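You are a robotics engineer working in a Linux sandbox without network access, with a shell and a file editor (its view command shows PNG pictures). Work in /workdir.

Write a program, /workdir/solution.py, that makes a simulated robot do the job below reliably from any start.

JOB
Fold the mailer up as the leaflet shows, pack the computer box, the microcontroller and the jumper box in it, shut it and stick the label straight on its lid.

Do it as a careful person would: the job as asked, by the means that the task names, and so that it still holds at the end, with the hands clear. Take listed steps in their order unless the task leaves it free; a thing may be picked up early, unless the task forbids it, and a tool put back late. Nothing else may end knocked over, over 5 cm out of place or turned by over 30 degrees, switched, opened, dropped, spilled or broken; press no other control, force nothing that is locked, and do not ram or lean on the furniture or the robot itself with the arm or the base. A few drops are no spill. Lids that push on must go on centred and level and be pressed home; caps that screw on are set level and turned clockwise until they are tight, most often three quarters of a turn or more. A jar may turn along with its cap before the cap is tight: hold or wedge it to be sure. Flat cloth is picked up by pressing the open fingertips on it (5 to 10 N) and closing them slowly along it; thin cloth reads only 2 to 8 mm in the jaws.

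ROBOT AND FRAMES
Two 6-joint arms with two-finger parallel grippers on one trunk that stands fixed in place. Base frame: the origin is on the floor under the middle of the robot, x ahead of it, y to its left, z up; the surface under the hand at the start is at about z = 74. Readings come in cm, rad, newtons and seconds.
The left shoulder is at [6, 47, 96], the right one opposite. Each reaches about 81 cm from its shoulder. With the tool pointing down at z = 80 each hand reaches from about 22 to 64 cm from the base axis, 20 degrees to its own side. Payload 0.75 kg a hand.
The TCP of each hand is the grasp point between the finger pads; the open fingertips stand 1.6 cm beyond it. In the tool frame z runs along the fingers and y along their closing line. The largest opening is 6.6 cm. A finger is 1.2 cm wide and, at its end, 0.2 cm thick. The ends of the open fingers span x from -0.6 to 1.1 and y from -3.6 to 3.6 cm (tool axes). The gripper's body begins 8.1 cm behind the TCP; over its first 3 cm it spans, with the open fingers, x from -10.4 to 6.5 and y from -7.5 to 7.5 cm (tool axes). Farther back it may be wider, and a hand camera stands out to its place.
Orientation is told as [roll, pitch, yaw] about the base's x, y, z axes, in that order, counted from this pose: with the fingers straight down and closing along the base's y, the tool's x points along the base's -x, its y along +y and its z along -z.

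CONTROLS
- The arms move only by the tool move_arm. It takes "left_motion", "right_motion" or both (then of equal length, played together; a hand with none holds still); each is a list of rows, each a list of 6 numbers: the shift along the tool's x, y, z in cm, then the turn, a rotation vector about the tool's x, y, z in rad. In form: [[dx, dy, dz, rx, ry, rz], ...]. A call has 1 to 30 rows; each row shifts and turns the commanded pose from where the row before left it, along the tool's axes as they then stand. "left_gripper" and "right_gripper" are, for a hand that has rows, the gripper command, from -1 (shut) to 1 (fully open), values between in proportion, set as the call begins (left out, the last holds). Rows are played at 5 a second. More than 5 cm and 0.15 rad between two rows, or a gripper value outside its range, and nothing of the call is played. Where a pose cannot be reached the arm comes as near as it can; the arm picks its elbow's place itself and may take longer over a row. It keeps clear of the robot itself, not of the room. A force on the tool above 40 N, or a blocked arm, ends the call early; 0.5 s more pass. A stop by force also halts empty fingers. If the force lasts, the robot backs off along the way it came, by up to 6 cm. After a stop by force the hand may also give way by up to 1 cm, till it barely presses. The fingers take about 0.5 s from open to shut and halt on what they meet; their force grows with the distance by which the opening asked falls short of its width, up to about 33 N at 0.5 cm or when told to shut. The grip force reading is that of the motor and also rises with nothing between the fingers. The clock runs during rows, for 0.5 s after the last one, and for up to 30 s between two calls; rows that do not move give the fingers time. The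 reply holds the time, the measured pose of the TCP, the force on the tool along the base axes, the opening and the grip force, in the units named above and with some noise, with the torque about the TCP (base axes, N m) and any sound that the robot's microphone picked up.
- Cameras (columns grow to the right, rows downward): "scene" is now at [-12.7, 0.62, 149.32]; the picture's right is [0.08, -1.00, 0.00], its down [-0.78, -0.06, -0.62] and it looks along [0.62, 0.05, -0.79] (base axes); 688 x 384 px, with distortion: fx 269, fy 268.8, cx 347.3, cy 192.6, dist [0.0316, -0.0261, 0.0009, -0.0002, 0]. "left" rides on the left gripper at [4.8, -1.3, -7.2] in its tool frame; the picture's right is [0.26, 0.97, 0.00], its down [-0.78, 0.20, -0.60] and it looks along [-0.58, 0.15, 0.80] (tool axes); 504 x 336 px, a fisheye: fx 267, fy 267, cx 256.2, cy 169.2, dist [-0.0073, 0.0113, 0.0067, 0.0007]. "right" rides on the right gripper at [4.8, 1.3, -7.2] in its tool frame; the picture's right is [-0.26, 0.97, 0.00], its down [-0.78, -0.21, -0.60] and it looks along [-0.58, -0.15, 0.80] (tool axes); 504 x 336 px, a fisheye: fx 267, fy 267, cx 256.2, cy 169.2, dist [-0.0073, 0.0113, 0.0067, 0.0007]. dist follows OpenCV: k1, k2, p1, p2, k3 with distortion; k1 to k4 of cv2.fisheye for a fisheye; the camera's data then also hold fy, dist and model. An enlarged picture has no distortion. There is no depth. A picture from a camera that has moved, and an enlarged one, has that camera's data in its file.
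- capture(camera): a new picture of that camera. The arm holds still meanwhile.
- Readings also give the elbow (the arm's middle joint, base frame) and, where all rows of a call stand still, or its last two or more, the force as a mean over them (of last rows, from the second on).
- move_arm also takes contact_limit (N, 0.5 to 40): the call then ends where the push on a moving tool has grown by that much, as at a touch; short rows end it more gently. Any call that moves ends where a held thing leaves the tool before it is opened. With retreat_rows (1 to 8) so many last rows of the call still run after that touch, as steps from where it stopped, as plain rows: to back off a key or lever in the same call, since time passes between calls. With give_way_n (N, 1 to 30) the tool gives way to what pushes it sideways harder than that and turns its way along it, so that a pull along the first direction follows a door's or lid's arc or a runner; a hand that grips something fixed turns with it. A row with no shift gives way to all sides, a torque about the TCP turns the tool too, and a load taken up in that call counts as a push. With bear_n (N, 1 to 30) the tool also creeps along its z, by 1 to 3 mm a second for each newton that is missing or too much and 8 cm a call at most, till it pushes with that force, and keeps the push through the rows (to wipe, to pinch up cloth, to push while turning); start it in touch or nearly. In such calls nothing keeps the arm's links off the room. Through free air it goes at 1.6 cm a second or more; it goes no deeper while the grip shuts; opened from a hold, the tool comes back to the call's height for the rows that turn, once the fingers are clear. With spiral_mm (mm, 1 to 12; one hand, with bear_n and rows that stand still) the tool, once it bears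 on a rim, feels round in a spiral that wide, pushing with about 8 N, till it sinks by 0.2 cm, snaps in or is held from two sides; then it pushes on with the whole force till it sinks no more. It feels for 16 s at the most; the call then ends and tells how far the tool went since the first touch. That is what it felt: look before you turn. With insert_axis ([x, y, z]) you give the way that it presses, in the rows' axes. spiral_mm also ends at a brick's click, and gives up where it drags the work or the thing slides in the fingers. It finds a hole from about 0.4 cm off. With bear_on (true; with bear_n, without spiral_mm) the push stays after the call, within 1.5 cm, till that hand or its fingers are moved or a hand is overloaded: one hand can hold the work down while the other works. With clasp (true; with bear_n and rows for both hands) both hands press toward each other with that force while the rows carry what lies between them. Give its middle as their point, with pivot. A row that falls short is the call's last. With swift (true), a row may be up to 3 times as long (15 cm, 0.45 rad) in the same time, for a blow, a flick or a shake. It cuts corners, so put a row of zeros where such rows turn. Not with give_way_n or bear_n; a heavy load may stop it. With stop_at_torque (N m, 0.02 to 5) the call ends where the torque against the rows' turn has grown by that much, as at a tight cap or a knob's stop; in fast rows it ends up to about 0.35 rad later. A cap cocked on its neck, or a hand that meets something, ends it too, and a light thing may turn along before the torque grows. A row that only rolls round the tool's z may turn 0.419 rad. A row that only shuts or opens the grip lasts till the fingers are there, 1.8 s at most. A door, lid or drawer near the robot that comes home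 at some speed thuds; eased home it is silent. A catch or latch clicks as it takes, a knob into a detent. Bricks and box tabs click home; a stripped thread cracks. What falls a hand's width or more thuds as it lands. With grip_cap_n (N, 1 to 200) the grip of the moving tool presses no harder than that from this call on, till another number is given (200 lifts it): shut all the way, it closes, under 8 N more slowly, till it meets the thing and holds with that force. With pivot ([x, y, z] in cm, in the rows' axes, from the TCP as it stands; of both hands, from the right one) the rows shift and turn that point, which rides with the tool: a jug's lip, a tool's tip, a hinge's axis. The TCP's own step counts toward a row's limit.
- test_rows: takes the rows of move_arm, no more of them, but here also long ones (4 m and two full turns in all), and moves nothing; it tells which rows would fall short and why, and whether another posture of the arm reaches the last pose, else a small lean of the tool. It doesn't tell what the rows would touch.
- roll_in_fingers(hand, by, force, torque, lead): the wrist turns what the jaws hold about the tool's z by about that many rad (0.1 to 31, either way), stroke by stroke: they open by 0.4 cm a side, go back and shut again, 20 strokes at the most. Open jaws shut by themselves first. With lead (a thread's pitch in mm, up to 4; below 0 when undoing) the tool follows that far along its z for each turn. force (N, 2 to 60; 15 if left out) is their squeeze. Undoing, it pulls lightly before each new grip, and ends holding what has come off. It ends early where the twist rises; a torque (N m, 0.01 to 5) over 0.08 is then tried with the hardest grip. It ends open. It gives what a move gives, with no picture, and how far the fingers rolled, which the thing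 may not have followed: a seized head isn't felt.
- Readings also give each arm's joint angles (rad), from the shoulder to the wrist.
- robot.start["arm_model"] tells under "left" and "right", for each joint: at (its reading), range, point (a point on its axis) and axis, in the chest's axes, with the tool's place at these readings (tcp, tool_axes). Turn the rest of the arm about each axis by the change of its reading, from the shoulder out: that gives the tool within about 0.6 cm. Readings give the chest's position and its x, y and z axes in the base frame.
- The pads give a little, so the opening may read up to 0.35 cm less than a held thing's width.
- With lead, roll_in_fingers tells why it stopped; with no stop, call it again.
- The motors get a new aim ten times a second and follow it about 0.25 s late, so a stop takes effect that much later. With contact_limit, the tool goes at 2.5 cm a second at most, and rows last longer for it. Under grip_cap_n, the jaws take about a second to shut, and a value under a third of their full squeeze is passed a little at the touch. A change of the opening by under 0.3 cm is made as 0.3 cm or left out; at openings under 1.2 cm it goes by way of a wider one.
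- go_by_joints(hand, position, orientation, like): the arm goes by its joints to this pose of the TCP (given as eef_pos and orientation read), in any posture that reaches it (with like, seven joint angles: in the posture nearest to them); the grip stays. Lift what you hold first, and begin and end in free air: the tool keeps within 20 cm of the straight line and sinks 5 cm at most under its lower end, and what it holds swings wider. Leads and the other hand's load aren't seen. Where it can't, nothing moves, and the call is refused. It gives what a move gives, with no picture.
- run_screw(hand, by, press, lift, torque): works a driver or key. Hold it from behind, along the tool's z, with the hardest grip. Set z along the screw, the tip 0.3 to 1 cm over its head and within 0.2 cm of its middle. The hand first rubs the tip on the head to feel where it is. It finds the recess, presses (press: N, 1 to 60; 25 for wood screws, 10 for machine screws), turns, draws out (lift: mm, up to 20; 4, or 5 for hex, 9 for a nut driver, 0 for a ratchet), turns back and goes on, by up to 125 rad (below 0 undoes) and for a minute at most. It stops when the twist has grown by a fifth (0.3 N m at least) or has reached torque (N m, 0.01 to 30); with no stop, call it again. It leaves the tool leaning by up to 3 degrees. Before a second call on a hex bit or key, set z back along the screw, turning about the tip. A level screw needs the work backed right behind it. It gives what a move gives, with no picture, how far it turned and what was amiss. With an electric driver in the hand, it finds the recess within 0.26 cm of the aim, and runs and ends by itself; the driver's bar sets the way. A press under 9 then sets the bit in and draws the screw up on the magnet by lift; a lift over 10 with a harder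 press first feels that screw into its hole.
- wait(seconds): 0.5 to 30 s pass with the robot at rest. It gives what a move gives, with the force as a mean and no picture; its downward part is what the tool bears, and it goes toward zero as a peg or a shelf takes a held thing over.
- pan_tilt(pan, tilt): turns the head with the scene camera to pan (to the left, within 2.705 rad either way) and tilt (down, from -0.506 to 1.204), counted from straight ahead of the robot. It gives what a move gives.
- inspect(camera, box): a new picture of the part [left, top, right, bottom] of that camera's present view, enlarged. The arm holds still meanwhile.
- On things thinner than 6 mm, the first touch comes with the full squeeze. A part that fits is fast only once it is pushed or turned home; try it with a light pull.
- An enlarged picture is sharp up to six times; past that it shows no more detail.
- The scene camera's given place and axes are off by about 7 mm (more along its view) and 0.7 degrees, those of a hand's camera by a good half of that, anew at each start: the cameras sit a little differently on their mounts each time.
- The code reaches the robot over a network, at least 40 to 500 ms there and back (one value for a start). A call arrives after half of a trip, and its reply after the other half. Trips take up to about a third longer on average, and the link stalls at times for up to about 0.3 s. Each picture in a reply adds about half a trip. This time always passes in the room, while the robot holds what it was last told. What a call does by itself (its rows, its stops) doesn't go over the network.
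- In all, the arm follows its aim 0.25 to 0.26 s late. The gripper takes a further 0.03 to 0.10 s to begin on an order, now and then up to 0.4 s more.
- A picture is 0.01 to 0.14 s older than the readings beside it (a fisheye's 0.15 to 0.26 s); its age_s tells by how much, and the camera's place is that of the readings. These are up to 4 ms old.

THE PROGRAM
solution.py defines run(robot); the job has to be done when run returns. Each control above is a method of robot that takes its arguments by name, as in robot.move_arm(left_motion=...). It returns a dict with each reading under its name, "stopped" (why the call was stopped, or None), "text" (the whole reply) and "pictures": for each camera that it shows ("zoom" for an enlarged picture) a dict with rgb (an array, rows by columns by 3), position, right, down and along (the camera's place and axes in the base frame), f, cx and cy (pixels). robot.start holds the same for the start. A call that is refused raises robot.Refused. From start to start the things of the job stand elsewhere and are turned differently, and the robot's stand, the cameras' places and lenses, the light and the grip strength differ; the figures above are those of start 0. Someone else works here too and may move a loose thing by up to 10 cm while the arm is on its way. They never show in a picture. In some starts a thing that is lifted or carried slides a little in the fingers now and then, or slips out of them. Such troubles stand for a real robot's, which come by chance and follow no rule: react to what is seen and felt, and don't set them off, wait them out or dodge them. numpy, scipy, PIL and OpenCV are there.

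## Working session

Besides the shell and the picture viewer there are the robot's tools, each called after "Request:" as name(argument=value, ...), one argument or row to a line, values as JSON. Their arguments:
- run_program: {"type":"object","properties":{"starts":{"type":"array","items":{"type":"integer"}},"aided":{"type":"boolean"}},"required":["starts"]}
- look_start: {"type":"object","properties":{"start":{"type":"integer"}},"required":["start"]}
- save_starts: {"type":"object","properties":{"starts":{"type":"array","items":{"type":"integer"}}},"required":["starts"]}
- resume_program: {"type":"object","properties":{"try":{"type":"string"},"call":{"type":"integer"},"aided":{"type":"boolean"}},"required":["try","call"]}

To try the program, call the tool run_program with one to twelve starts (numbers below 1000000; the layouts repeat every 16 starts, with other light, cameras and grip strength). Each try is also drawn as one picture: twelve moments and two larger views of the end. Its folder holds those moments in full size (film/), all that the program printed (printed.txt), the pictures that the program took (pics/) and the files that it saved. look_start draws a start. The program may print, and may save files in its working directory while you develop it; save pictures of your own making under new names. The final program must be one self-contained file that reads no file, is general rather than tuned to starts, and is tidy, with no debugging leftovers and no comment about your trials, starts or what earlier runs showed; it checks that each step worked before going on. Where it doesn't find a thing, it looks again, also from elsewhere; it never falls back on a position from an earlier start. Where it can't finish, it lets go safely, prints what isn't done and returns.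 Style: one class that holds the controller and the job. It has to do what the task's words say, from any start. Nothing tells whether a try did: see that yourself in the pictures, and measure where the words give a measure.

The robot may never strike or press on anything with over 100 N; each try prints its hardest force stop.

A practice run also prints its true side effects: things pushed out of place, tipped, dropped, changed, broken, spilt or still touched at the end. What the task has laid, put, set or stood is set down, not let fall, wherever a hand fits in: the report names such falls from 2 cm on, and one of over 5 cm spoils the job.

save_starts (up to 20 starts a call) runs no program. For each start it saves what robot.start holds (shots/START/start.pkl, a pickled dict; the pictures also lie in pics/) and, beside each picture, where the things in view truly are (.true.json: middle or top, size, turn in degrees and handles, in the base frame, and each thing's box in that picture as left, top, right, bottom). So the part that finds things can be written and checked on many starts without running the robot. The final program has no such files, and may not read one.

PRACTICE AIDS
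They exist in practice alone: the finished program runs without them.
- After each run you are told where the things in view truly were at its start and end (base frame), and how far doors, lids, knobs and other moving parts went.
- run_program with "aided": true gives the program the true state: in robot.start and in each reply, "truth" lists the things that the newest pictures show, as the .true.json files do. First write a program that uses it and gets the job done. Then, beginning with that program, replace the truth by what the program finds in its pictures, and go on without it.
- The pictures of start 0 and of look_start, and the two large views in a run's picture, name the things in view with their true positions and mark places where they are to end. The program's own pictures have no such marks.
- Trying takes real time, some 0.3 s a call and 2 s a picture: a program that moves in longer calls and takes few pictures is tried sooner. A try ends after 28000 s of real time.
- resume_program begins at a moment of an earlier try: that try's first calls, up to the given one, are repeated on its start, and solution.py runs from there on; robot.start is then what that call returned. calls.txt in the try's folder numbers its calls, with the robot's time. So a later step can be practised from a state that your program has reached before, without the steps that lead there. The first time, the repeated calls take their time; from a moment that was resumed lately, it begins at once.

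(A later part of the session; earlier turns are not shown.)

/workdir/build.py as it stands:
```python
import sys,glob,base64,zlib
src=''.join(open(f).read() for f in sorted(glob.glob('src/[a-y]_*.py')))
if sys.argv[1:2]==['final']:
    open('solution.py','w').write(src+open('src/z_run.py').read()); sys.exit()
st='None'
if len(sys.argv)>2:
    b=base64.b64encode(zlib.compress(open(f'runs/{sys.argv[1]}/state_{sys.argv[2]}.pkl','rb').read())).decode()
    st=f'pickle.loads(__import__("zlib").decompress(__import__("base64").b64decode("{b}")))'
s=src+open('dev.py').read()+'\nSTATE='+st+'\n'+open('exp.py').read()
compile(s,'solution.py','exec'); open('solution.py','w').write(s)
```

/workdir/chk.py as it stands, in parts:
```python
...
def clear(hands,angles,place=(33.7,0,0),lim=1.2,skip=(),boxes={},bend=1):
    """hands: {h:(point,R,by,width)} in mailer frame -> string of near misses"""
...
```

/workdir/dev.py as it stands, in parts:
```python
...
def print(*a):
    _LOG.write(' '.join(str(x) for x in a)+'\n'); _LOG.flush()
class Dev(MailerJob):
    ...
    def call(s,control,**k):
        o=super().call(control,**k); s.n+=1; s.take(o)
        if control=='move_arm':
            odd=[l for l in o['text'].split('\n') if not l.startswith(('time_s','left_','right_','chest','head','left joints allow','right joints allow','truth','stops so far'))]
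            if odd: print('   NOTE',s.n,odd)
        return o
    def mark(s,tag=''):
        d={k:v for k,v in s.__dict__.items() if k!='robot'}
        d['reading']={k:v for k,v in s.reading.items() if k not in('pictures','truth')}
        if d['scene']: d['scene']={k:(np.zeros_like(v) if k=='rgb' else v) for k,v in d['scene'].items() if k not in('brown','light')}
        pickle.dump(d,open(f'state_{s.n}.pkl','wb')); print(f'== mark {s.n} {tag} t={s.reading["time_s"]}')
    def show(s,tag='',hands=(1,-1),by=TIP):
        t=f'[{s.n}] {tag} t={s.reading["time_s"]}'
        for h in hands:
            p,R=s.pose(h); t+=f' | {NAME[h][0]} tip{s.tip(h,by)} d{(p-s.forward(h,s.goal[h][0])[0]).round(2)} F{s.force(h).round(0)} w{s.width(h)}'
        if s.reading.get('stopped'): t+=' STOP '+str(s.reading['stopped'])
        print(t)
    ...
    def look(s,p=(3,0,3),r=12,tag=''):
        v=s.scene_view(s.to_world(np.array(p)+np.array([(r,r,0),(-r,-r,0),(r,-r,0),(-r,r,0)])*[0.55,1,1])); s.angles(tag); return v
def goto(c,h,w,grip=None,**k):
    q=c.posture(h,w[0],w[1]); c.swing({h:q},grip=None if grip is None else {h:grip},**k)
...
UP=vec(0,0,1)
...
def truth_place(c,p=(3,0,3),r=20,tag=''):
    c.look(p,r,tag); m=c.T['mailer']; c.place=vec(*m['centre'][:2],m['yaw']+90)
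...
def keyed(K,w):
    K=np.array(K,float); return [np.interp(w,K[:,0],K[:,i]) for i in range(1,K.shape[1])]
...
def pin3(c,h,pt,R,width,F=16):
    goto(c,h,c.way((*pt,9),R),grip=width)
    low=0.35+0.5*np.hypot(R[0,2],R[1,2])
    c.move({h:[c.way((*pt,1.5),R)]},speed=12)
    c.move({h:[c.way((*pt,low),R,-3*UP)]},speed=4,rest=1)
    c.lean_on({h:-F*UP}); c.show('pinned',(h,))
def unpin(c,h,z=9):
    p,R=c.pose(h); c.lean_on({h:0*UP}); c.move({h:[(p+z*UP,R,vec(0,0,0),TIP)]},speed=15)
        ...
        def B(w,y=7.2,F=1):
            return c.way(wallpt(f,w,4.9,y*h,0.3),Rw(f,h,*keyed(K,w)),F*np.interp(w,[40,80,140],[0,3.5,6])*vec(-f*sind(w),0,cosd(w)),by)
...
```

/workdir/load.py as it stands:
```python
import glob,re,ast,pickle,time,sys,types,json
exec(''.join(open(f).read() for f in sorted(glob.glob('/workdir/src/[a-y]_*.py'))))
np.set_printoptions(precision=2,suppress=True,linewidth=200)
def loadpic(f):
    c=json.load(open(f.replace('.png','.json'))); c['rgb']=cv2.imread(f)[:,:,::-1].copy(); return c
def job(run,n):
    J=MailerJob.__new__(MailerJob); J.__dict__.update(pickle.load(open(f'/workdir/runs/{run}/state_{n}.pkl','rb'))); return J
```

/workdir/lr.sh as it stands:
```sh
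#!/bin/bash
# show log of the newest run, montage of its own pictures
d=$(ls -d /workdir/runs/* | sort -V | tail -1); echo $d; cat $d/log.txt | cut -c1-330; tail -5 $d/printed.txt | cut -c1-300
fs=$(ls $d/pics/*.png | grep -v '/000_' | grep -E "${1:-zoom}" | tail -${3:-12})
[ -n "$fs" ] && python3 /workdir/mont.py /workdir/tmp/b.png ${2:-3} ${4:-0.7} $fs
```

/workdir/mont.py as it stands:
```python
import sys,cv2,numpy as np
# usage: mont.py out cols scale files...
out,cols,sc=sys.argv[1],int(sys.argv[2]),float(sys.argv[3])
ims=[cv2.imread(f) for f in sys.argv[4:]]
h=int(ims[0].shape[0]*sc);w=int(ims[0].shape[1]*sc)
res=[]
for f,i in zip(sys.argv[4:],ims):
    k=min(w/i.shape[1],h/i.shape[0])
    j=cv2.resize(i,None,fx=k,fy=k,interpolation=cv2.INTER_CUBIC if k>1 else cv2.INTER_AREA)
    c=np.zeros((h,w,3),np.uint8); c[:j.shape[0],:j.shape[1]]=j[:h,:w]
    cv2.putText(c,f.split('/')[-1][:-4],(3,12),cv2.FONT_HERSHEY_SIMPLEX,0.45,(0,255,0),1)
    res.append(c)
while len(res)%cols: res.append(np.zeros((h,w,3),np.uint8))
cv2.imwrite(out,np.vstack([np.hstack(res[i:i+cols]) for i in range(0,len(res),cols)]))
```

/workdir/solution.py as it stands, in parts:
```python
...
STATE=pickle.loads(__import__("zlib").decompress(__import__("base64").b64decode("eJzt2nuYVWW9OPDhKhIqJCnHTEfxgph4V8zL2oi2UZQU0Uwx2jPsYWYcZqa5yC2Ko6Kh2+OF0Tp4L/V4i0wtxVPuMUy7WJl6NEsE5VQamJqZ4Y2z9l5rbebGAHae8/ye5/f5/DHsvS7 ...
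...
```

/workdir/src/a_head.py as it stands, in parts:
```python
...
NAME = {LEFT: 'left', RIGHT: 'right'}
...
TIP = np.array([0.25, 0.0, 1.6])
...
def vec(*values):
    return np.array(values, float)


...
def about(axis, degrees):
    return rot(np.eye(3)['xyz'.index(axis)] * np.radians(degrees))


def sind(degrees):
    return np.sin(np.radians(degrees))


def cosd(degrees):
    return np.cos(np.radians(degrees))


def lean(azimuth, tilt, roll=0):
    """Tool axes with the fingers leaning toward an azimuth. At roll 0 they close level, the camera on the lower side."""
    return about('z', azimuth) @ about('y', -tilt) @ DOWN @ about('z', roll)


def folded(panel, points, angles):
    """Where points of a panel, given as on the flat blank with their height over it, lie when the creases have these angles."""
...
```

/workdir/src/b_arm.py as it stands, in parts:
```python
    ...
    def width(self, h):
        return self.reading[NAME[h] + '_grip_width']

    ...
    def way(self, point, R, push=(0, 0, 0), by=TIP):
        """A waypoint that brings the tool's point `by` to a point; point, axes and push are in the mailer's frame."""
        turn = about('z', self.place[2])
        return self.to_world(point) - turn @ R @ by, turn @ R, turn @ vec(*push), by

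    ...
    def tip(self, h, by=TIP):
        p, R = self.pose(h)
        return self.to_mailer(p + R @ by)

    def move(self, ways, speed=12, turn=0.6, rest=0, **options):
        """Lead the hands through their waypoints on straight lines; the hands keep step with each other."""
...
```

```bash
cd /workdir && cat > t4.py <<'EOF'
from chk import *
def Rw(f,h,psi,e,a): return about('y',-f*psi)@about('x',h*e)@about('z',-f*h*a)@lean(-90*h,90,-90*h)
h=1
for f,place in ((1,(32.3,0,0)),(-1,(33.7,0,0))):
  pinp={1:((-2.5,-5*h,0.7),lean(77*h,41,180),TIP,4.5),-1:((2.6,-4.5*h,0.4),lean(0,12,180),TIP,5)}[f]
  for w in (78,88):
   for e in (20,0,-30):
    for a in (26,40,55):
      A={('wall',f):w,('ear',f,h):e,('wall',-f):0 if f>0 else 80}
      pt=folded(('ear',f,h),(f*10.1,9.9*h,0.15),A)
      print(f,w,e,a,clear({h:(pt,Rw(f,h,w,e,a),vec(0.35,0,1.5),0),-h:pinp},A,place,lim=1.0,skip=('base',('ear',f,h))))
EOF
python3 t4.py
```

```text
1 78 20 26 l[2.2 0.8 -2.5] f+1/(wall,1):0.9 f-1/(wall,1):0.9 | r[2.2 0.3 0.5] f-1/(wall,-1):0.5 | hands 15.1 f-1/f+1
1 78 20 40 l[1.7 0.5 -2.0] f+1/(wing,1):0.1 f+1/(wall,1):0.8 f-1/(wall,1):0.8 f-1/(wing,1):0.9 | r[2.2 0.3 0.5] f-1/(wall,-1):0.5 | hands 15.0 f-1/f+1
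1 78 20 55 l[0.9 0.5 -1.2] f+1/(wing,1):-1.2 rail/(wing,1):-0.5 d405/tuck:0.3 f-1/(wing,1):0.5 f+1/(wall,1):0.7 f-1/(wall,1):0.7 | r[2.2 0.3 0.5] f-1/(wall,-1):0.5 | hands 14.9 f-1/f+1
1 78 0 26 l[1.7 1.0 -2.3] f+1/(wall,1):0.9 f-1/(wall,1):0.9 | r[2.2 0.3 0.5] f-1/(wall,-1):0.5 | hands 15.3 f-1/f+1
1 78 0 40 l[1.3 0.8 -2.0] f+1/(wing,1):0.1 f-1/(wing,1):0.1 f+1/(wall,1):0.8 f-1/(wall,1):0.8 | r[2.2 0.3 0.5] f-1/(wall,-1):0.5 | hands 15.2 f-1/f+1
1 78 0 55 l[0.9 0.8 -1.5] rail/(wing,1):-0.7 f+1/(wing,1):0.0 f-1/(wing,1):0.0 d405/tuck:0.3 f+1/(wall,1):0.7 f-1/(wall,1):0.7 | r[2.2 0.3 0.5] f-1/(wall,-1):0.5 | hands 15.1 f-1/f+1
1 78 -30 26 l[1.2 1.4 -2.2] f+1/(wall,1):0.9 f-1/(wall,1):0.9 cam/table:1.7 | r[2.2 0.3 0.5] f-1/(wall,-1):0.5 | hands 15.4 f+1/f+1
1 78 -30 40 l[1.0 1.3 -2.0] f-1/(wing,1):0.3 f+1/(wall,1):0.8 f-1/(wall,1):0.8 | r[2.2 0.3 0.5] f-1/(wall,-1):0.5 | hands 15.3 f+1/f+1
1 78 -30 55 l[0.8 1.2 -1.8] f-1/(wing,1):-0.9 rail/(wing,1):-0.2 d405/tuck:0.2 f+1/(wing,1):0.7 f+1/(wall,1):0.7 f-1/(wall,1):0.7 | r[2.2 0.3 0.5] f-1/(wall,-1):0.5 | hands 15.2 f+1/f+1
1 88 20 26 l[2.4 0.8 -2.9] f+1/(wall,1):0.9 f-1/(wall,1):0.9 | r[2.2 0.3 0.5] f-1/(wall,-1):0.5 | hands 14.8 f-1/f+1
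1 88 20 40 l[2.1 0.5 -2.5] f+1/(wing,1):0.1 f+1/(wall,1):0.8 f-1/(wall,1):0.8 f-1/(wing,1):0.9 | r[2.2 0.3 0.5] f-1/(wall,-1):0.5 | hands 14.7 f-1/f+1
1 88 20 55 l[1.1 0.3 -1.5] f+1/(wing,1):-1.2 rail/(wing,1):-0.5 d405/tuck:0.3 f-1/(wing,1):0.5 f+1/(wall,1):0.7 f-1/(wall,1):0.7 | r[2.2 0.3 0.5] f-1/(wall,-1):0.5 | hands 14.6 f-1/f+1
1 88 0 26 l[1.8 1.0 -2.6] f+1/(wall,1):0.9 f-1/(wall,1):0.9 | r[2.2 0.3 0.5] f-1/(wall,-1):0.5 | hands 15.0 f-1/f+1
1 88 0 40 l[1.5 0.7 -2.3] f+1/(wing,1):0.1 f-1/(wing,1):0.1 f+1/(wall,1):0.8 f-1/(wall,1):0.8 | r[2.2 0.3 0.5] f-1/(wall,-1):0.5 | hands 14.9 f-1/f+1
1 88 0 55 l[1.0 0.6 -1.7] rail/(wing,1):-0.7 f-1/(wing,1):0.0 f+1/(wing,1):0.0 d405/tuck:0.3 f+1/(wall,1):0.7 f-1/(wall,1):0.7 | r[2.2 0.3 0.5] f-1/(wall,-1):0.5 | hands 14.8 f-1/f+1
1 88 -30 26 l[1.2 1.3 -2.3] f+1/(wall,1):0.9 f-1/(wall,1):0.9 | r[2.2 0.3 0.5] f-1/(wall,-1):0.5 | hands 15.1 f+1/f+1
1 88 -30 40 l[1.0 1.1 -2.2] f-1/(wing,1):0.3 f+1/(wall,1):0.8 f-1/(wall,1):0.8 | r[2.2 0.3 0.5] f-1/(wall,-1):0.5 | hands 15.0 f+1/f+1
1 88 -30 55 l[0.8 1.0 -1.9] f-1/(wing,1):-0.9 rail/(wing,1):-0.2 d405/tuck:0.2 f+1/(wing,1):0.7 f+1/(wall,1):0.7 f-1/(wall,1):0.7 | r[2.2 0.3 0.5] f-1/(wall,-1):0.5 | hands 15.0 f+1/f+1
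-1 78 20 26 l[1.7 1.0 0.2] d405/table:0.6 f+1/(wall,-1):0.9 f-1/(wall,-1):0.9 | r[-0.2 0.8 -2.0] cam/lid:0.5 cam/(wing,-1):0.7 | hands 7.5 f-1/rail
-1 78 20 40 l[1.6 0.7 0.4] f+1/(wall,-1):0.8 f-1/(wall,-1):0.8 | r[-0.2 0.8 -2.0] cam/lid:0.5 cam/(wing,-1):0.7 | hands 7.5 f-1/rail
-1 78 20 55 l[1.2 0.4 0.9] f+1/(wall,-1):0.7 f-1/(wall,-1):0.7 | r[-0.2 0.8 -2.0] cam/lid:0.5 cam/(wing,-1):0.7 | hands 7.5 f-1/rail
-1 78 0 26 l[2.4 1.0 -0.1] d405/table:-0.6 rail/DECK:0.5 f+1/(wall,-1):0.9 f-1/(wall,-1):0.9 | r[-0.2 0.8 -2.0] cam/lid:0.5 cam/(wing,-1):0.7 | hands 7.8 f-1/rail
-1 78 0 40 l[2.4 0.7 -0.0] rail/DECK:0.5 f+1/(wall,-1):0.8 f-1/(wall,-1):0.8 | r[-0.2 0.8 -2.0] cam/lid:0.5 cam/(wing,-1):0.7 | hands 7.8 f-1/rail
-1 78 0 55 l[2.1 0.2 0.4] rail/DECK:0.5 f+1/(wall,-1):0.7 f-1/(wall,-1):0.7 | r[-0.2 0.8 -2.0] cam/lid:0.5 cam/(wing,-1):0.7 | hands 7.7 f-1/rail
-1 78 -30 26 l[-3.0 1.3 -0.2] body/DECK:-2.8 rail/DECK:-2.8 d405/table:-2.2 d405/DECK:-1.8 arm/DECK:-1.5 f+1/(wall,-1):0.9 f-1/(wall,-1):0.9 f+1/DECK:1.1 | r[-0.2 0.8 -2.0] cam/lid:0.5 cam/(wing,-1):0.7 | hands 8.1 f-1/rail
-1 78 -30 40 l[-2.8 0.8 -0.3] rail/DECK:-2.8 d405/DECK:-2.5 body/DECK:-1.1 f+1/(wall,-1):0.8 f-1/(wall,-1):0.8 f+1/DECK:0.9 d405/table:1.4 | r[-0.2 0.8 -2.0] cam/lid:0.5 cam/(wing,-1):0.7 | hands 8.0 f-1/rail
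-1 78 -30 55 l[-2.5 0.4 -0.6] d405/DECK:-2.4 rail/DECK:-1.7 body/DECK:0.4 f+1/(wall,-1):0.7 f-1/(wall,-1):0.7 f+1/DECK:1.0 | r[-0.2 0.8 -2.0] cam/lid:0.5 cam/(wing,-1):0.7 | hands 8.0 f-1/rail
-1 88 20 26 l[1.6 1.0 0.4] d405/table:0.1 f+1/(wall,-1):0.9 f-1/(wall,-1):0.9 d405/(inner,1):0.9 | r[-0.2 0.8 -2.0] cam/lid:0.5 cam/(wing,-1):0.7 | hands 7.2 f-1/rail
-1 88 20 40 l[1.4 0.8 0.6] f+1/(wall,-1):0.8 f-1/(wall,-1):0.8 | r[-0.2 0.8 -2.0] cam/lid:0.5 cam/(wing,-1):0.7 | hands 7.2 f-1/rail
-1 88 20 55 l[1.1 0.6 1.1] f+1/(wall,-1):0.7 f-1/(wall,-1):0.7 | r[-0.2 0.8 -2.0] cam/lid:0.5 cam/(wing,-1):0.7 | hands 7.0 f-1/rail
-1 88 0 26 l[2.2 1.0 0.1] d405/table:-0.1 f+1/(wall,-1):0.9 f-1/(wall,-1):0.9 | r[-0.2 0.8 -2.0] cam/lid:0.5 cam/(wing,-1):0.7 | hands 7.4 f-1/rail
-1 88 0 40 l[2.0 0.7 0.4] f+1/(wall,-1):0.8 f-1/(wall,-1):0.8 | r[-0.2 0.8 -2.0] cam/lid:0.5 cam/(wing,-1):0.7 | hands 7.4 f-1/rail
-1 88 0 55 l[1.5 0.4 1.1] f+1/(wall,-1):0.7 f-1/(wall,-1):0.7 | r[-0.2 0.8 -2.0] cam/lid:0.5 cam/(wing,-1):0.7 | hands 7.4 f-1/rail
-1 88 -30 26 l UNREACHABLE:-9.0 rail/DECK:-2.8 body/DECK:-1.5 d405/DECK:-1.4 d405/table:-0.4 f+1/(wall,-1):0.9 f-1/(wall,-1):0.9 | r[-0.2 0.8 -2.0] cam/lid:0.5 cam/(wing,-1):0.7 | hands 7.6 f-1/rail
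-1 88 -30 40 l UNREACHABLE:-9.0 d405/DECK:-2.3 rail/DECK:-1.8 body/DECK:0.6 f+1/(wall,-1):0.8 f-1/(wall,-1):0.8 | r[-0.2 0.8 -2.0] cam/lid:0.5 cam/(wing,-1):0.7 | hands 7.6 f-1/rail
-1 88 -30 55 l[-2.9 0.1 -0.3] d405/DECK:-0.7 SINGULAR:0.0 rail/DECK:0.5 f+1/(wall,-1):0.7 f-1/(wall,-1):0.7 | r[-0.2 0.8 -2.0] cam/lid:0.5 cam/(wing,-1):0.7 | hands 7.6 f-1/rail
```

```bash
cd /workdir && cat > t4.py <<'EOF'
from chk import *
def Rw(f,h,psi,e,a): return about('y',-f*psi)@about('x',h*e)@about('z',-f*h*a)@lean(-90*h,90,-90*h)
h=1
for f,place in ((1,(32.3,0,0)),(-1,(33.7,0,0))):
  pinp={1:((-2.5,-5*h,0.7),lean(77*h,41,180),TIP,4.5),-1:((2.6,-4.5*h,0.4),lean(0,12,180),TIP,5)}[f]
  for w in (100,112,124,138):
    for a in ((30,38) if f>0 else (40,50,60,70)):
      A={('wall',f):w,('ear',f,h):0,('wall',-f):0 if f>0 else 80}
      pt=folded(('ear',f,h),(f*10.1,9.9*h,0.15),A)
      print(f,w,a,clear({h:(pt,Rw(f,h,w,0,a),vec(0.35,0,1.5),0),-h:pinp},A,place,lim=1.0,skip=('base',('ear',f,h),('wall',f))))
EOF
python3 t4.py
```

```text
1 100 30 l[2.0 0.8 -2.9] f+1/(wing,1):0.8 f-1/(wing,1):0.8 | r[2.2 0.3 0.5] rail/(wing,-1):0.1 f-1/(wall,-1):0.5 | hands 14.7 f-1/f+1
1 100 38 l[1.9 0.7 -2.8] f+1/(wing,1):0.2 f-1/(wing,1):0.2 | r[2.2 0.3 0.5] rail/(wing,-1):0.1 f-1/(wall,-1):0.5 | hands 14.6 f-1/f+1
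1 112 30 l[2.2 0.9 3.0] f+1/(wing,1):0.8 f-1/(wing,1):0.8 | r[2.2 0.3 0.5] rail/(wing,-1):-0.8 f+1/(wing,-1):0.2 f-1/(wall,-1):0.5 cam/(wing,-1):0.7 cam/lid:0.8 | hands 14.4 f-1/f+1
1 112 38 l UNREACHABLE:-9.0 f+1/(wing,1):0.2 f-1/(wing,1):0.2 | r[2.2 0.3 0.5] rail/(wing,-1):-0.8 f+1/(wing,-1):0.2 f-1/(wall,-1):0.5 cam/(wing,-1):0.7 cam/lid:0.8 | hands 14.3 f-1/f+1
1 124 30 l[2.5 1.0 2.6] f+1/(wing,1):0.8 f-1/(wing,1):0.8 cam/table:1.6 | r[2.2 0.3 0.5] rail/(wing,-1):-1.3 cam/(wing,-1):-1.2 f+1/(wing,-1):-1.1 cam/lid:-1.0 body/(wing,-1):-0.7 f+1/lid:0.1 f-1/(wall,-1):0.5 f+1/(ear,1,-1):0.8 | hands 14.1 f-1/f+1
1 124 38 l[2.6 0.8 2.6] f+1/(wing,1):0.2 f-1/(wing,1):0.2 | r[2.2 0.3 0.5] rail/(wing,-1):-1.3 cam/(wing,-1):-1.2 f+1/(wing,-1):-1.1 cam/lid:-1.0 body/(wing,-1):-0.7 f+1/lid:0.1 f-1/(wall,-1):0.5 f+1/(ear,1,-1):0.8 | hands 14.1 f-1/f+1
1 138 30 l[2.7 1.1 2.3] rail/table:-0.4 rail/(inner,1):-0.4 cam/(inner,1):0.3 cam/table:0.5 f+1/(wing,1):0.8 f-1/(wing,1):0.8 | r[2.2 0.3 0.5] rail/(wing,-1):-1.3 f+1/(wing,-1):-1.2 body/(wing,-1):-1.0 f+1/lid:-0.7 f+1/(ear,1,-1):-0.0 cam/(wing,-1):0.2 f-1/(wall,-1):0.5 f-1/(wing,-1):0.9 cam/lid:1.0 | hands 13.8 f-1/f+1
1 138 38 l[2.9 1.0 2.2] f+1/(wing,1):0.2 f-1/(wing,1):0.2 rail/table:0.4 rail/(inner,1):0.5 cam/table:1.5 | r[2.2 0.3 0.5] rail/(wing,-1):-1.3 f+1/(wing,-1):-1.2 body/(wing,-1):-1.0 f+1/lid:-0.7 f+1/(ear,1,-1):-0.0 cam/(wing,-1):0.2 f-1/(wall,-1):0.5 f-1/(wing,-1):0.9 cam/lid:1.0 | hands 13.8 f-1/f+1
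-1 100 40 l[1.7 0.7 0.8]  | r[-0.2 0.8 -2.0] cam/lid:0.5 cam/(wing,-1):0.7 | hands 7.2 f-1/rail
-1 100 50 l[1.4 0.6 1.2]  | r[-0.2 0.8 -2.0] cam/lid:0.5 cam/(wing,-1):0.7 | hands 7.2 f-1/rail
-1 100 60 l[1.0 0.6 1.6]  | r[-0.2 0.8 -2.0] cam/lid:0.5 cam/(wing,-1):0.7 | hands 6.6 cam/rail
-1 100 70 l[0.6 0.7 2.0]  | r[-0.2 0.8 -2.0] cam/lid:0.5 cam/(wing,-1):0.7 | hands 4.9 cam/rail
-1 112 40 l[1.5 0.9 1.1]  | r[-0.2 0.8 -2.0] cam/lid:0.5 cam/(wing,-1):0.7 | hands 7.2 f+1/rail
-1 112 50 l[1.2 0.8 1.4]  | r[-0.2 0.8 -2.0] cam/lid:0.5 cam/(wing,-1):0.7 | hands 7.2 f+1/rail
-1 112 60 l[0.9 0.8 1.7]  | r[-0.2 0.8 -2.0] cam/lid:0.5 cam/(wing,-1):0.7 | hands 6.1 cam/rail
-1 112 70 l[0.7 0.9 2.0] rail/(wing,1):0.4 | r[-0.2 0.8 -2.0] cam/lid:0.5 cam/(wing,-1):0.7 | hands 4.2 cam/rail
-1 124 40 l[1.4 1.0 1.3] d405/table:1.7 | r[-0.2 0.8 -2.0] cam/lid:0.5 cam/(wing,-1):0.7 | hands 7.3 f+1/rail
-1 124 50 l[1.1 1.0 1.6]  | r[-0.2 0.8 -2.0] cam/lid:0.5 cam/(wing,-1):0.7 | hands 7.3 f+1/rail
-1 124 60 l[0.9 1.1 1.8]  | r[-0.2 0.8 -2.0] cam/lid:0.5 cam/(wing,-1):0.7 | hands 6.0 cam/rail
-1 124 70 l[0.7 1.2 2.0] rail/(wing,1):-0.2 body/(wing,1):0.8 | r[-0.2 0.8 -2.0] cam/lid:0.5 cam/(wing,-1):0.7 | hands 4.2 cam/rail
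-1 138 40 l[1.3 1.2 1.5] rail/(inner,1):-0.4 rail/table:-0.4 d405/table:0.6 | r[-0.2 0.8 -2.0] cam/lid:0.5 f+1/(ear,-1,-1):0.6 cam/(wing,-1):0.7 | hands 7.7 f+1/rail
-1 138 50 l[1.1 1.2 1.7] cam/(wing,1):-0.5 rail/table:0.7 rail/(ear,1,1):0.9 rail/(inner,1):0.9 | r[-0.2 0.8 -2.0] cam/lid:0.5 f+1/(ear,-1,-1):0.6 cam/(wing,-1):0.7 | hands 7.7 f+1/rail
-1 138 60 l[0.9 1.3 1.9] cam/(wing,1):-0.8 rail/(ear,1,1):0.6 f-1/(ear,1,1):0.8 rail/table:1.6 | r[-0.2 0.8 -2.0] cam/lid:0.5 f+1/(ear,-1,-1):0.6 cam/(wing,-1):0.7 | hands 6.7 cam/rail
-1 138 70 l[0.8 1.4 2.0] body/(wing,1):-0.8 cam/(wing,1):-0.8 cam/lid:-0.4 rail/(wing,1):0.1 rail/(ear,1,1):0.4 f-1/(wing,1):0.5 f-1/(ear,1,1):0.7 | r[-0.2 0.8 -2.0] cam/lid:0.5 f+1/(ear,-1,-1):0.6 cam/(wing,-1):0.7 | hands 5.0 cam/rail
```

```bash
cd /workdir && cat > t4.py <<'EOF'
from chk import *
def Rw(f,h,psi,e,a): return about('y',-f*psi)@about('x',h*e)@about('z',-f*h*a)@lean(-90*h,90,90*h*f)
h=1;f=1;place=(32.3,0,0)
for w,e,aa in ((0,48,(-15,0)),(30,44,(5,15)),(55,32,(25,33)),(78,12,(38,44)),(88,0,(38,44)),(112,0,(38,44)),(124,0,(42,48)),(136,0,(42,48))):
    for a in aa:
      A={('wall',f):w,('ear',f,h):e,('wall',-f):0 if f>0 else 80}
      pt=folded(('ear',f,h),(f*9.6,10.1*h,0.15),A)
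      print(f,w,a,clear({h:(pt,Rw(f,h,w,e,a),vec(0.35,0,1.5),0)},A,place,lim=1.5,skip=('base',('ear',f,h),('wall',f))))
print(clear({h:((8.3,14.4,0),lean(-90,14,90),vec(0.35,-3.45,1.5),6.6)},{},place))
EOF
python3 t4.py
```

```text
1 0 -15 l[2.0 0.4 2.0] rail/table:2.2
1 0 0 l[1.3 0.6 2.6] 
1 30 5 l[2.2 0.5 1.5] 
1 30 15 l[1.6 0.5 2.0] 
1 55 25 l[1.9 0.6 1.3] 
1 55 33 l[1.5 0.6 1.7] 
1 78 38 l[1.7 0.7 1.0] cam/(wing,1):0.3 f-1/(wing,1):1.0 f+1/(wing,1):1.3
1 78 44 l[1.4 0.6 1.2] cam/(wing,1):-0.5 f-1/(wing,1):0.5 f+1/(wing,1):1.0
1 88 38 l[1.6 0.8 0.8] cam/(wing,1):0.2 f+1/(wing,1):1.0 f-1/(wing,1):1.0
1 88 44 l[1.4 0.7 0.9] cam/(wing,1):-0.3 f-1/(wing,1):0.5 f+1/(wing,1):0.5
1 112 38 l[2.3 0.7 -0.1] cam/(wing,1):0.2 f-1/(wing,1):1.0 f+1/(wing,1):1.0 d405/table:1.5
1 112 44 l[2.3 0.5 -0.1] cam/(wing,1):-0.3 f-1/(wing,1):0.5 f+1/(wing,1):0.5
1 124 42 l[2.7 0.7 -0.6] cam/(wing,1):-0.3 f-1/(wing,1):0.7 f+1/(wing,1):0.7 d405/table:1.7 rail/table:2.1
1 124 48 l[2.8 0.6 -0.7] cam/(wing,1):-0.3 f+1/(wing,1):0.2 f-1/(wing,1):0.2
1 136 42 l[3.0 0.9 -0.9] cam/(wing,1):-0.3 rail/table:-0.1 rail/(inner,1):-0.1 f-1/(wing,1):0.7 f+1/(wing,1):0.7 d405/table:0.8
1 136 48 l UNREACHABLE:-9.0 cam/(wing,1):-0.3 f+1/(wing,1):0.2 f-1/(wing,1):0.2 rail/(inner,1):0.4 rail/table:0.5 d405/table:1.9
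l[0.3 0.7 -2.6] f-1/(ear,1,1):0.4 f+1/(wall,1):1.2
```

```bash
cd /workdir && cat >> dev.py <<'EOF'
def scoop(c,f,h,F=6):
    by=vec(0.35,3.45*h,1.5); n=vec(0,h,0); E=vec(f*8.6,13.65*h,0); L=5.15; Rt=lambda t: lean(-90*h,t,-90*h)
    goto(c,h,c.way((f*8.6,15.2*h,3),Rt(14),by=by),grip=6.6)
    c.move({h:[c.way(E+0.8*n+0.5*UP,Rt(14),by=by),c.way(E+0.8*n,Rt(14),(0,0,-3),by)]},speed=5,rest=1)
    z=c.tip(h,by)[2]
    W=lambda a,F=0,Fz=0,t=14: c.way(E-L*n+L*(cosd(a)*n+sind(a)*UP)+z*UP,Rt(t),-F*(cosd(a)*n+sind(a)*UP)-Fz*UP,by)
    c.move({h:[W(0,F,g) for g in (4,3,2.5,2,1.5,1,1)]},speed=4); c.show('edge',(h,),by)
    c.move({h:[W(a,F,0,np.interp(a,[8,30],[14,42])) for a in np.linspace(0,30,11)]},speed=5); c.show('top',(h,),by); c.look((3*f,0,4),20)
    return z
def wall2(c,f,h,top=138,hold=20):
    K={1:[(0,48,0),(30,42,10),(55,30,20),(75,12,28),(86,-5,32),(103,-5,33)],-1:[(0,48,-15),(30,48,5),(55,34,28),(75,14,42),(86,-4,47),(103,-5,48)]}[f]
    R=Rw(f,h,0,*keyed(K,0)); B=lambda wd: vec(0.35,h*wd/2,1.5)
    def A(w,wd=0,F=1,y=9.9):
        e,a=keyed(K,w); Ft=np.interp(w,[0,20,80,105,140],[0,2,3.8,5,6.5]); Fr=np.interp(w,[60,90,105,115],[0,6,6,3])
        return c.way(folded(('ear',f,h),(f*10.1,y*h,0.15-0.15*(wd>0)),{('wall',f):w,('ear',f,h):max(e,0)})+z*UP,Rw(f,h,min(w,102),e,a),F*(Ft*vec(-f*sind(w),0,cosd(w))-Fr*vec(f*cosd(w),0,sind(w))),B(wd))
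    for _ in range(3):
        z=scoop(c,f,h)
        W=lambda y,zz,wd=4.4: c.way((f*10.1,y*h,z+zz),R,by=B(wd))
        c.move({h:[W(11.5,1.4,6.6),W(9.9,0.9,6.6)]},speed=5); c.show('in',(h,),B(6.6)); c.look((3*f,0,4),20)
        c.move({h:[W(9.9,0.9,4.4)]},speed=6,grip={h:4.4})
        c.move({h:[W(9.7,1.0,2.2)]},speed=6,grip={h:2.2})
        c.move({h:[A(0)]},speed=2,rest=2,grip={h:0},grip_cap_n=22); c.show('pinch',(h,),B(0))
        if c.width(h)>0.1: break
    for ws in ((10,20,30,40,50,60,70),(76,82,88),(93,98,103)):
        c.move({h:[A(w) for w in ws]},speed=4,rest=1); c.show(f'w{ws[-1]}',(h,),B(0)); c.look((0,0,4),20)
    c.mark()
    for ws,wd in (((108,114),1.2),((120,126),2.3),((132,top),3.4)):
        c.move({h:[A(w,wd,y=9.3) for w in ws]},speed=4,rest=1,grip={h:wd},grip_cap_n=200); c.show(f'w{ws[-1]}',(h,-h),B(wd)); c.look((0,0,4),20)
    c.call('wait',seconds=hold); c.look((0,0,4),20)
    c.move({h:[A(w,3.4,0) for w in (125,110,95,80,68)]},speed=8); c.look((0,0,4),20)
    p,R,_,_=A(68,3.4,0); c.move({h:[(p-7*R[:,2],R,vec(0,0,0),TIP)]},speed=10); truth_place(c,tag='done')
EOF
cat > exp.py <<'EOF'
def run(robot):
    c=Dev(robot,STATE); h=1
    c.move({k:c.way((0,18*k,12),lean(-90*k,30,0)) for k in NAME})
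    pin3(c,-h,(-2.5,-5*h),lean(77*h,41,180),4.5); truth_place(c,tag='pin')
    wall2(c,1,h); c.mark('back')
    unpin(c,-h)
    pin3(c,-h,(2.6,-4.5*h),lean(0,12,180),5); truth_place(c,tag='pin')
    wall2(c,-1,h); c.mark('front')
EOF
python3 build.py 033_start9 28
```

```text
(no output)
```

Request:
resume_program(
  try="033_start9",
  call=28,
  aided=true,
)

```text
start 9: the program ran to its end; ended at 229 s after 110 calls; force stops 0; side effects: parcel is still touched; picture: runs/038_start9/film.png
truly, at the start (base frame, cm): mailer middle [32.7, 7.8, 74.1], turned -99.0 degrees; computer box middle [52.4, 25.5, 74.8], turned -31.0 degrees; mailer inside top [33.1, 7.7, 74.3], turned -99.0 degrees; microcontroller middle [42.0, -11.7, 74.8], turned -8.0 degrees; jumper box middle [65.5, 31.0, 74.8], turned -8.0 degrees; label middle [47.4, -18.1, 81.6], turned -85.0 degrees; mailer right inner wall middle [29.9, -10.9, 74.1], turned to 0.0 degrees (shut 90.0, open 0.0); mailer right wall top middle [30.4, -7.5, 74.1], turned to 0.0 degrees (shut 90.0, open 0.0); mailer right outer wall middle [30.9, -4.1, 74.1], turned to -0.0 degrees (shut 90.0, open 0.0); mailer right back ear middle [39.6, -4.4, 74.1], turned to 0.0 degrees (shut 90.0, open 0.0); mailer right front ear middle [22.5, -1.8, 74.1], turned to -0.0 degrees (shut 90.0, open 0.0); mailer right lid wing middle [48.5, -4.7, 74.1], turned to 0.0 degrees (shut 90.0, open 0.0); label feeder middle [53.5, -17.5, 77.7], turned -85.0 degrees; mailer back wall middle [41.4, 6.5, 74.1], turned to -0.0 degrees (shut 90.0, open 0.0); mailer front wall middle [24.0, 9.1, 74.1], turned to 0.0 degrees (shut 90.0, open 0.0); mailer lid middle [49.9, 5.2, 74.1], turned to -0.0 degrees (shut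 90.0, open 0.0)
truly, at the end (base frame, cm): mailer middle [32.8, 3.9, 74.1], turned -89.0 degrees; computer box middle [52.4, 25.5, 74.8], turned -31.0 degrees; mailer inside top [33.2, 4.0, 74.3], turned -89.0 degrees; microcontroller middle [42.1, -12.8, 74.8], turned -4.0 degrees; jumper box middle [65.5, 31.0, 74.8], turned -8.0 degrees; label middle [47.4, -18.1, 81.6], turned -85.0 degrees; mailer back wall middle [40.1, 4.1, 76.8], turned to 58.1 degrees (shut 90.0, open 0.0); mailer right outer wall middle [33.0, -8.1, 74.2], turned to 0.6 degrees (shut 90.0, open 0.0); mailer right back ear middle [40.2, -6.9, 76.7], turned to 0.2 degrees (shut 90.0, open 0.0); mailer right wall top middle [33.0, -11.5, 74.2], turned to -0.0 degrees (shut 90.0, open 0.0); mailer front wall middle [24.0, 3.8, 74.2], turned to 0.0 degrees (shut 90.0, open 0.0); mailer left wall top middle [32.5, 19.4, 74.2], turned to 0.9 degrees (shut 90.0, open 0.0); mailer left inner wall middle [32.4, 22.9, 74.2], turned to -0.0 degrees (shut 90.0, open 0.0); mailer left outer wall middle [32.6, 15.9, 74.2], turned to 0.0 degrees (shut 90.0, open 0.0); mailer right front ear middle [24.3, -7.2, 74.2], turned to 1.2 degrees (shut 90.0, open 0.0); mailer left front ear middle [23.9, 14.8, 74.2], turned to 1.3 degrees (shut 90.0, open 0.0)
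truly, parts that move: mailer right inner wall turns from 90 (shut) to 0 (open) degrees: 0 at the start, 0 to 0 on the way, 0 at the end; mailer right wall top turns from 90 (shut) to 0 (open) degrees: 0 at the start, 0 to 0 on the way, -0 at the end; mailer right outer wall turns from 90 (shut) to 0 (open) degrees: -0 at the start, -0 to 1.3 on the way, 0.6 at the end; mailer right back ear turns from 90 (shut) to 0 (open) degrees: 0 at the start, 0 to 0.3 on the way, 0.2 at the end; mailer right front ear turns from 90 (shut) to 0 (open) degrees: -0 at the start, -0 to 1.4 on the way, 1.2 at the end; mailer right lid wing turns from 90 (shut) to 0 (open) degrees: 0 at the start, -1.2 to 0 on the way, -1.2 at the end; mailer back wall turns from 90 (shut) to 0 (open) degrees: -0 at the start, -0 to 110 on the way, 58.1 at the end; mailer front wall turns from 90 (shut) to 0 (open) degrees: 0 at the start, 0 to 0.1 on the way, 0 at the end
```

```bash
cd /workdir && ./lr.sh zoom 4 24 0.55
```

```text
/workdir/runs/038_start9
[33] pinned t=46.6 | r tip[-2.66 -4.84  0.53] d[ 0.04  0.04 -0.09] F[-4. -8. 24.] w4.5
   [34] pin mailer [33.5, 3.3, 74.1] -4.0 0 {}
[37] edge t=53.7 | l tip[ 8.35 13.65 -0.02] d[-0.26 -0.01 -0.11] F[-6. 10.  3.] w6.59
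[38] top t=56.7 | l tip[ 7.71 12.    2.71] d[-0.99 -0.91  0.08] F[ 3. -1.  1.] w6.59
   [39]  mailer [33.6, 3.3, 74.1] -4.0 0 {}
[40] in t=58.6 | l tip[9.97 9.86 0.98] d[-0.13 -0.04  0.02] F[-6.  4.  2.] w6.59
   [41]  mailer [33.6, 3.3, 74.1] -4.0 0 {}
[44] pinch t=62.5 | l tip[10.2   9.42  1.13] d[ 0.09 -0.02 -0.12] F[ 2. -1.  2.] w0.0
[47] edge t=68.1 | l tip[ 8.51 13.74  0.03] d[-0.09  0.06 -0.03] F[-6. 12.  5.] w6.59
[48] top t=71.0 | l tip[ 7.86 12.05  2.41] d[-0.84 -0.89 -0.18] F[ 3. -1. -0.] w6.59
   [49]  mailer [33.6, 3.4, 74.1] -4.0 0 {'Lback ear': 3.6}
[50] in t=72.8 | l tip[9.98 9.91 0.86] d[-0.13  0.   -0.06] F[-4.  3.  4.] w6.59
   [51]  mailer [33.6, 3.4, 74.1] -4.0 0 {'Lback ear': 3.6}
[54] pinch t=76.5 | l tip[10.04  9.39  1.07] d[-0.08 -0.04 -0.13] F[2. 0. 2.] w0.0
[57] edge t=82.1 | l tip[ 8.53 13.68  0.05] d[-0.07  0.   -0.02] F[-2.  8.  8.] w6.59
[58] top t=85.0 | l tip[ 7.96 12.27  2.32] d[-0.72 -0.68 -0.31] F[ 4. -1. -2.] w6.57
   [59]  mailer [33.6, 3.4, 74.1] -4.0 0 {'Lback ear': 36.3}
[60] in t=86.8 | l tip[10.27 10.22  0.69] d[ 0.2   0.28 -0.26] F[-5.  4.  2.] w6.57
   [61]  mailer [33.6, 3.4, 74.1] -4.0 0 {'Lback ear': 35.2}
[64] pinch t=90.8 | l tip[10.27  9.36  1.18] d[ 0.16 -0.09 -0.05] F[ 1. -1.  3.] w0.21
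[65] w70 t=94.5 | l tip[ 6.78 10.17  4.  ] d[-0.    0.32 -0.49] F[-1.  3.  2.] w0.23
   [66]  mailer [33.4, 3.5, 74.1] -3.0 0 {'Router': 0.9, 'Rfront ear': 1.4, 'Lback ear': 17.0}
[67] w88 t=96.8 | l tip[ 5.8  10.3   4.06] d[ 0.02  0.39 -0.56] F[1. 2. 0.] w0.21
   [68]  mailer [33.3, 3.6, 74.1] -3.0 0 {'Router': 0.8, 'Rfront ear': 1.4, 'back': 87.3, 'Lback ear': -5.2}
[69] w103 t=98.4 | l tip[ 4.85 10.29  3.95] d[ 0.2   0.37 -0.55] F[6. 0. 0.] w0.21
   [70]  mailer [33.3, 3.6, 74.1] -3.0 0 {'Router': 0.8, 'Rfront ear': 1.4, 'back': 101.3, 'Lback ear': -4.9}
== mark 70  t=98.4
[71] w114 t=100.6 | l tip[ 4.59 10.03  3.74] d[ 0.61  0.66 -0.54] F[ 9.  1. -2.] w1.39 | r tip[-2.21 -4.91  0.71] d[ 0.01  0.29 -0.05] F[-3. -5. 22.] w4.5
   [72]  mailer [33.3, 3.6, 74.2] -2.0 0 {'Router': 0.8, 'Rfront ear': 1.4, 'Lback ear': 10.6}
[73] w126 t=102.3 | l tip[4.41 9.95 3.83] d[ 1.21  0.52 -0.04] F[11. -1.  3.] w2.39 | r tip[-1.69 -5.    0.74] d[-0.01  0.32 -0.03] F[-3. -5. 24.] w4.5
   [74]  mailer [33.3, 3.6, 74.2] -2.0 1 {'Router': 0.9, 'Rfront ear': 1.4, 'Lwall top': 1.7, 'Louter': -2.1, 'Lback ear': 16.6}
[75] w138 t=104.0 | l tip[4.21 9.92 3.65] d[1.7  0.43 0.34] F[10.  0.  9.] w3.53 | r tip[-1.15 -5.12  0.73] d[-0.01  0.32 -0.03] F[-2. -6. 23.] w4.48
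   [76]  mailer [33.3, 3.6, 74.3] -2.0 1 {'Router': 1.3, 'Rfront ear': 1.4, 'Lwall top': 2.5, 'Louter': -3.1, 'Lback ear': 16.4}
   [78]  mailer [33.2, 3.6, 74.2] -2.0 1 {'Router': 1.3, 'Rfront ear': 1.4, 'back': 110.0, 'Lwall top': 2.5, 'Louter': -2.5, 'Lback ear': 11.6}
   [80]  mailer [32.8, 3.8, 74.1] 0.0 0 {'Router': 0.7, 'Rfront ear': 1.3, 'back': 62.1, 'Lwall top': 1.1, 'Lback ear': 10.0}
   [82] done mailer [32.8, 3.8, 74.1] 0.0 0 {'Router': 0.7, 'Rfront ear': 1.3, 'back': 59.3, 'Lwall top': 1.1, 'Lback ear': 9.9}
== mark 82 back t=129.5
[89] pinned t=145.8 | r tip[ 2.45 -4.63  0.31] d[-0.03 -0.06 -0.14] F[ 1.  1. 19.] w4.98
   [90] pin mailer [32.9, 3.9, 74.1] 0.0 0 {'back': 58.6, 'Lwall top': 1.0, 'Lback ear': 9.8}
[93] edge t=153.6 | l tip[-8.64 13.57  0.03] d[-0.06 -0.09  0.  ] F[-1.  9.  9.] w6.59
[94] top t=156.4 | l tip[-8.76 12.51  2.57] d[-0.22 -0.44 -0.01] F[ 1. -1.  2.] w6.59
   [95]  mailer [32.8, 3.9, 74.1] 1.0 0 {'Rfront ear': 1.3, 'back': 58.5, 'Lwall top': 1.0}
[96] in t=158.3 | l tip[-10.19   9.96   0.76] d[-0.09  0.05 -0.16] F[-2.  3.  2.] w6.59
   [97]  mailer [32.8, 3.9, 74.1] 1.0 0 {'Rfront ear': 1.3, 'back': 58.5, 'lid': -0.8, 'Lwall top': 1.0}
[100] pinch t=162.7 | l tip[-10.1    9.3    1.17] d[ 0.01 -0.13 -0.05] F[ 0. -1.  1.] w0.0
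[103] edge t=168.5 | l tip[-8.68 13.54  0.07] d[-0.08 -0.12  0.08] F[-2.  8.  4.] w6.59
[104] top t=171.3 | l tip[-8.72 12.52  2.73] d[-0.15 -0.44  0.18] F[ 0. -2.  3.] w6.59
   [105]  mailer [32.8, 3.9, 74.1] 1.0 0 {'Rfront ear': 1.3, 'back': 58.3, 'Lwall top': 0.9}
[106] in t=173.2 | l tip[-10.42  10.07   0.93] d[-0.3   0.17  0.04] F[-2.  3.  2.] w6.59
   [107]  mailer [32.8, 3.9, 74.1] 1.0 0 {'Rfront ear': 1.3, 'back': 58.3, 'lid': -0.8, 'Lwall top': 0.9}
[110] pinch t=176.7 | l tip[-9.97  9.42  1.21] d[ 0.14 -0.01  0.02] F[ 1. -1.  2.] w0.0
[113] edge t=182.5 | l tip[-8.63 14.36  0.04] d[ 0.03  0.68 -0.01] F[-4. 18. 24.] w6.59
[114] top t=185.3 | l tip[-8.67 12.58  2.56] d[-0.12 -0.38 -0.  ] F[ 0. -1.  2.] w6.59
   [115]  mailer [32.8, 3.9, 74.1] 1.0 0 {'Rfront ear': 1.3, 'back': 58.2, 'Lwall top': 0.9, 'Lfront ear': 1.4}
[116] in t=187.2 | l tip[-10.28  10.13   0.82] d[-0.18  0.21 -0.09] F[-2.  3.  2.] w6.59
   [117]  mailer [32.8, 3.9, 74.1] 1.0 0 {'Rfront ear': 1.3, 'back': 58.2, 'lid': -0.8, 'Lwall top': 0.9, 'Lfront ear': 1.4}
[120] pinch t=191.3 | l tip[-10.03   9.48   1.23] d[0.08 0.05 0.04] F[ 1. -1.  2.] w0.0
[121] w70 t=194.4 | l tip[-5.86 10.05  4.7 ] d[0.86 0.23 0.23] F[ 3. -1. -4.] w0.0
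   [122]  mailer [32.8, 3.9, 74.1] 1.0 0 {'Rfront ear': 1.2, 'back': 58.2, 'Lwall top': 0.9, 'Lfront ear': 1.4}
[123] w88 t=196.7 | l tip[-5.36 10.64  4.04] d[ 0.44  0.72 -0.51] F[-0.  1. -4.] w0.0
   [124]  mailer [32.8, 3.9, 74.1] 1.0 0 {'Rfront ear': 1.2, 'back': 58.2, 'Lwall top': 0.9, 'Lfront ear': 1.3}
[125] w103 t=198.3 | l tip[-4.29 10.55  3.77] d[ 0.36  0.64 -0.67] F[-3.  2.  2.] w0.0
   [126]  mailer [32.8, 3.9, 74.1] 1.0 0 {'back': 58.2, 'Lwall top': 0.9, 'Lfront ear': 1.3, 'Lback ear': 9.8}
== mark 126  t=198.3
[127] w114 t=200.0 | l tip[-3.63  9.85  3.69] d[ 0.35  0.55 -0.54] F[-4.  2.  2.] w1.2 | r tip[ 2.4  -5.31  0.46] d[-0.07 -0.04 -0.12] F[-1. -2. 20.] w4.98
   [128]  mailer [32.8, 3.9, 74.1] 1.0 0 {'back': 58.2, 'Lwall top': 0.9, 'Lfront ear': 1.3, 'Lback ear': 9.8}
[129] w126 t=201.7 | l tip[-3.07  9.82  3.25] d[ 0.1   0.52 -0.55] F[-4.  2.  3.] w2.3 | r tip[ 2.4  -5.86  0.46] d[-0.07 -0.04 -0.12] F[-1. -2. 20.] w4.98
   [130]  mailer [32.8, 3.9, 74.1] 1.0 0 {'back': 58.2, 'Lwall top': 0.9, 'Lfront ear': 1.3, 'Lback ear': 9.8}
[131] w138 t=203.4 | l tip[-2.51 10.05  2.43] d[-0.03  0.75 -0.77] F[-3.  1.  2.] w3.4 | r tip[ 2.4  -6.41  0.46] d[-0.07 -0.04 -0.12] F[-0. -1. 20.] w4.98
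   [132]  mailer [32.8, 3.9, 74.1] 1.0 0 {'back': 58.2, 'Lwall top': 0.9, 'Lfront ear': 1.3, 'Lback ear': 9.8}
   [134]  mailer [32.8, 3.9, 74.1] 1.0 0 {'back': 58.1, 'Lwall top': 0.9, 'Lfront ear': 1.3, 'Lback ear': 9.7}
   [136]  mailer [32.8, 3.9, 74.1] 1.0 0 {'Rfront ear': 1.2, 'back': 58.1, 'Lwall top': 0.9, 'Lfront ear': 1.3}
   [138] done mailer [32.8, 3.9, 74.1] 1.0 0 {'Rfront ear': 1.2, 'back': 58.1, 'Lwall top': 0.9, 'Lfront ear': 1.3}
== mark 138 front t=228.7
```

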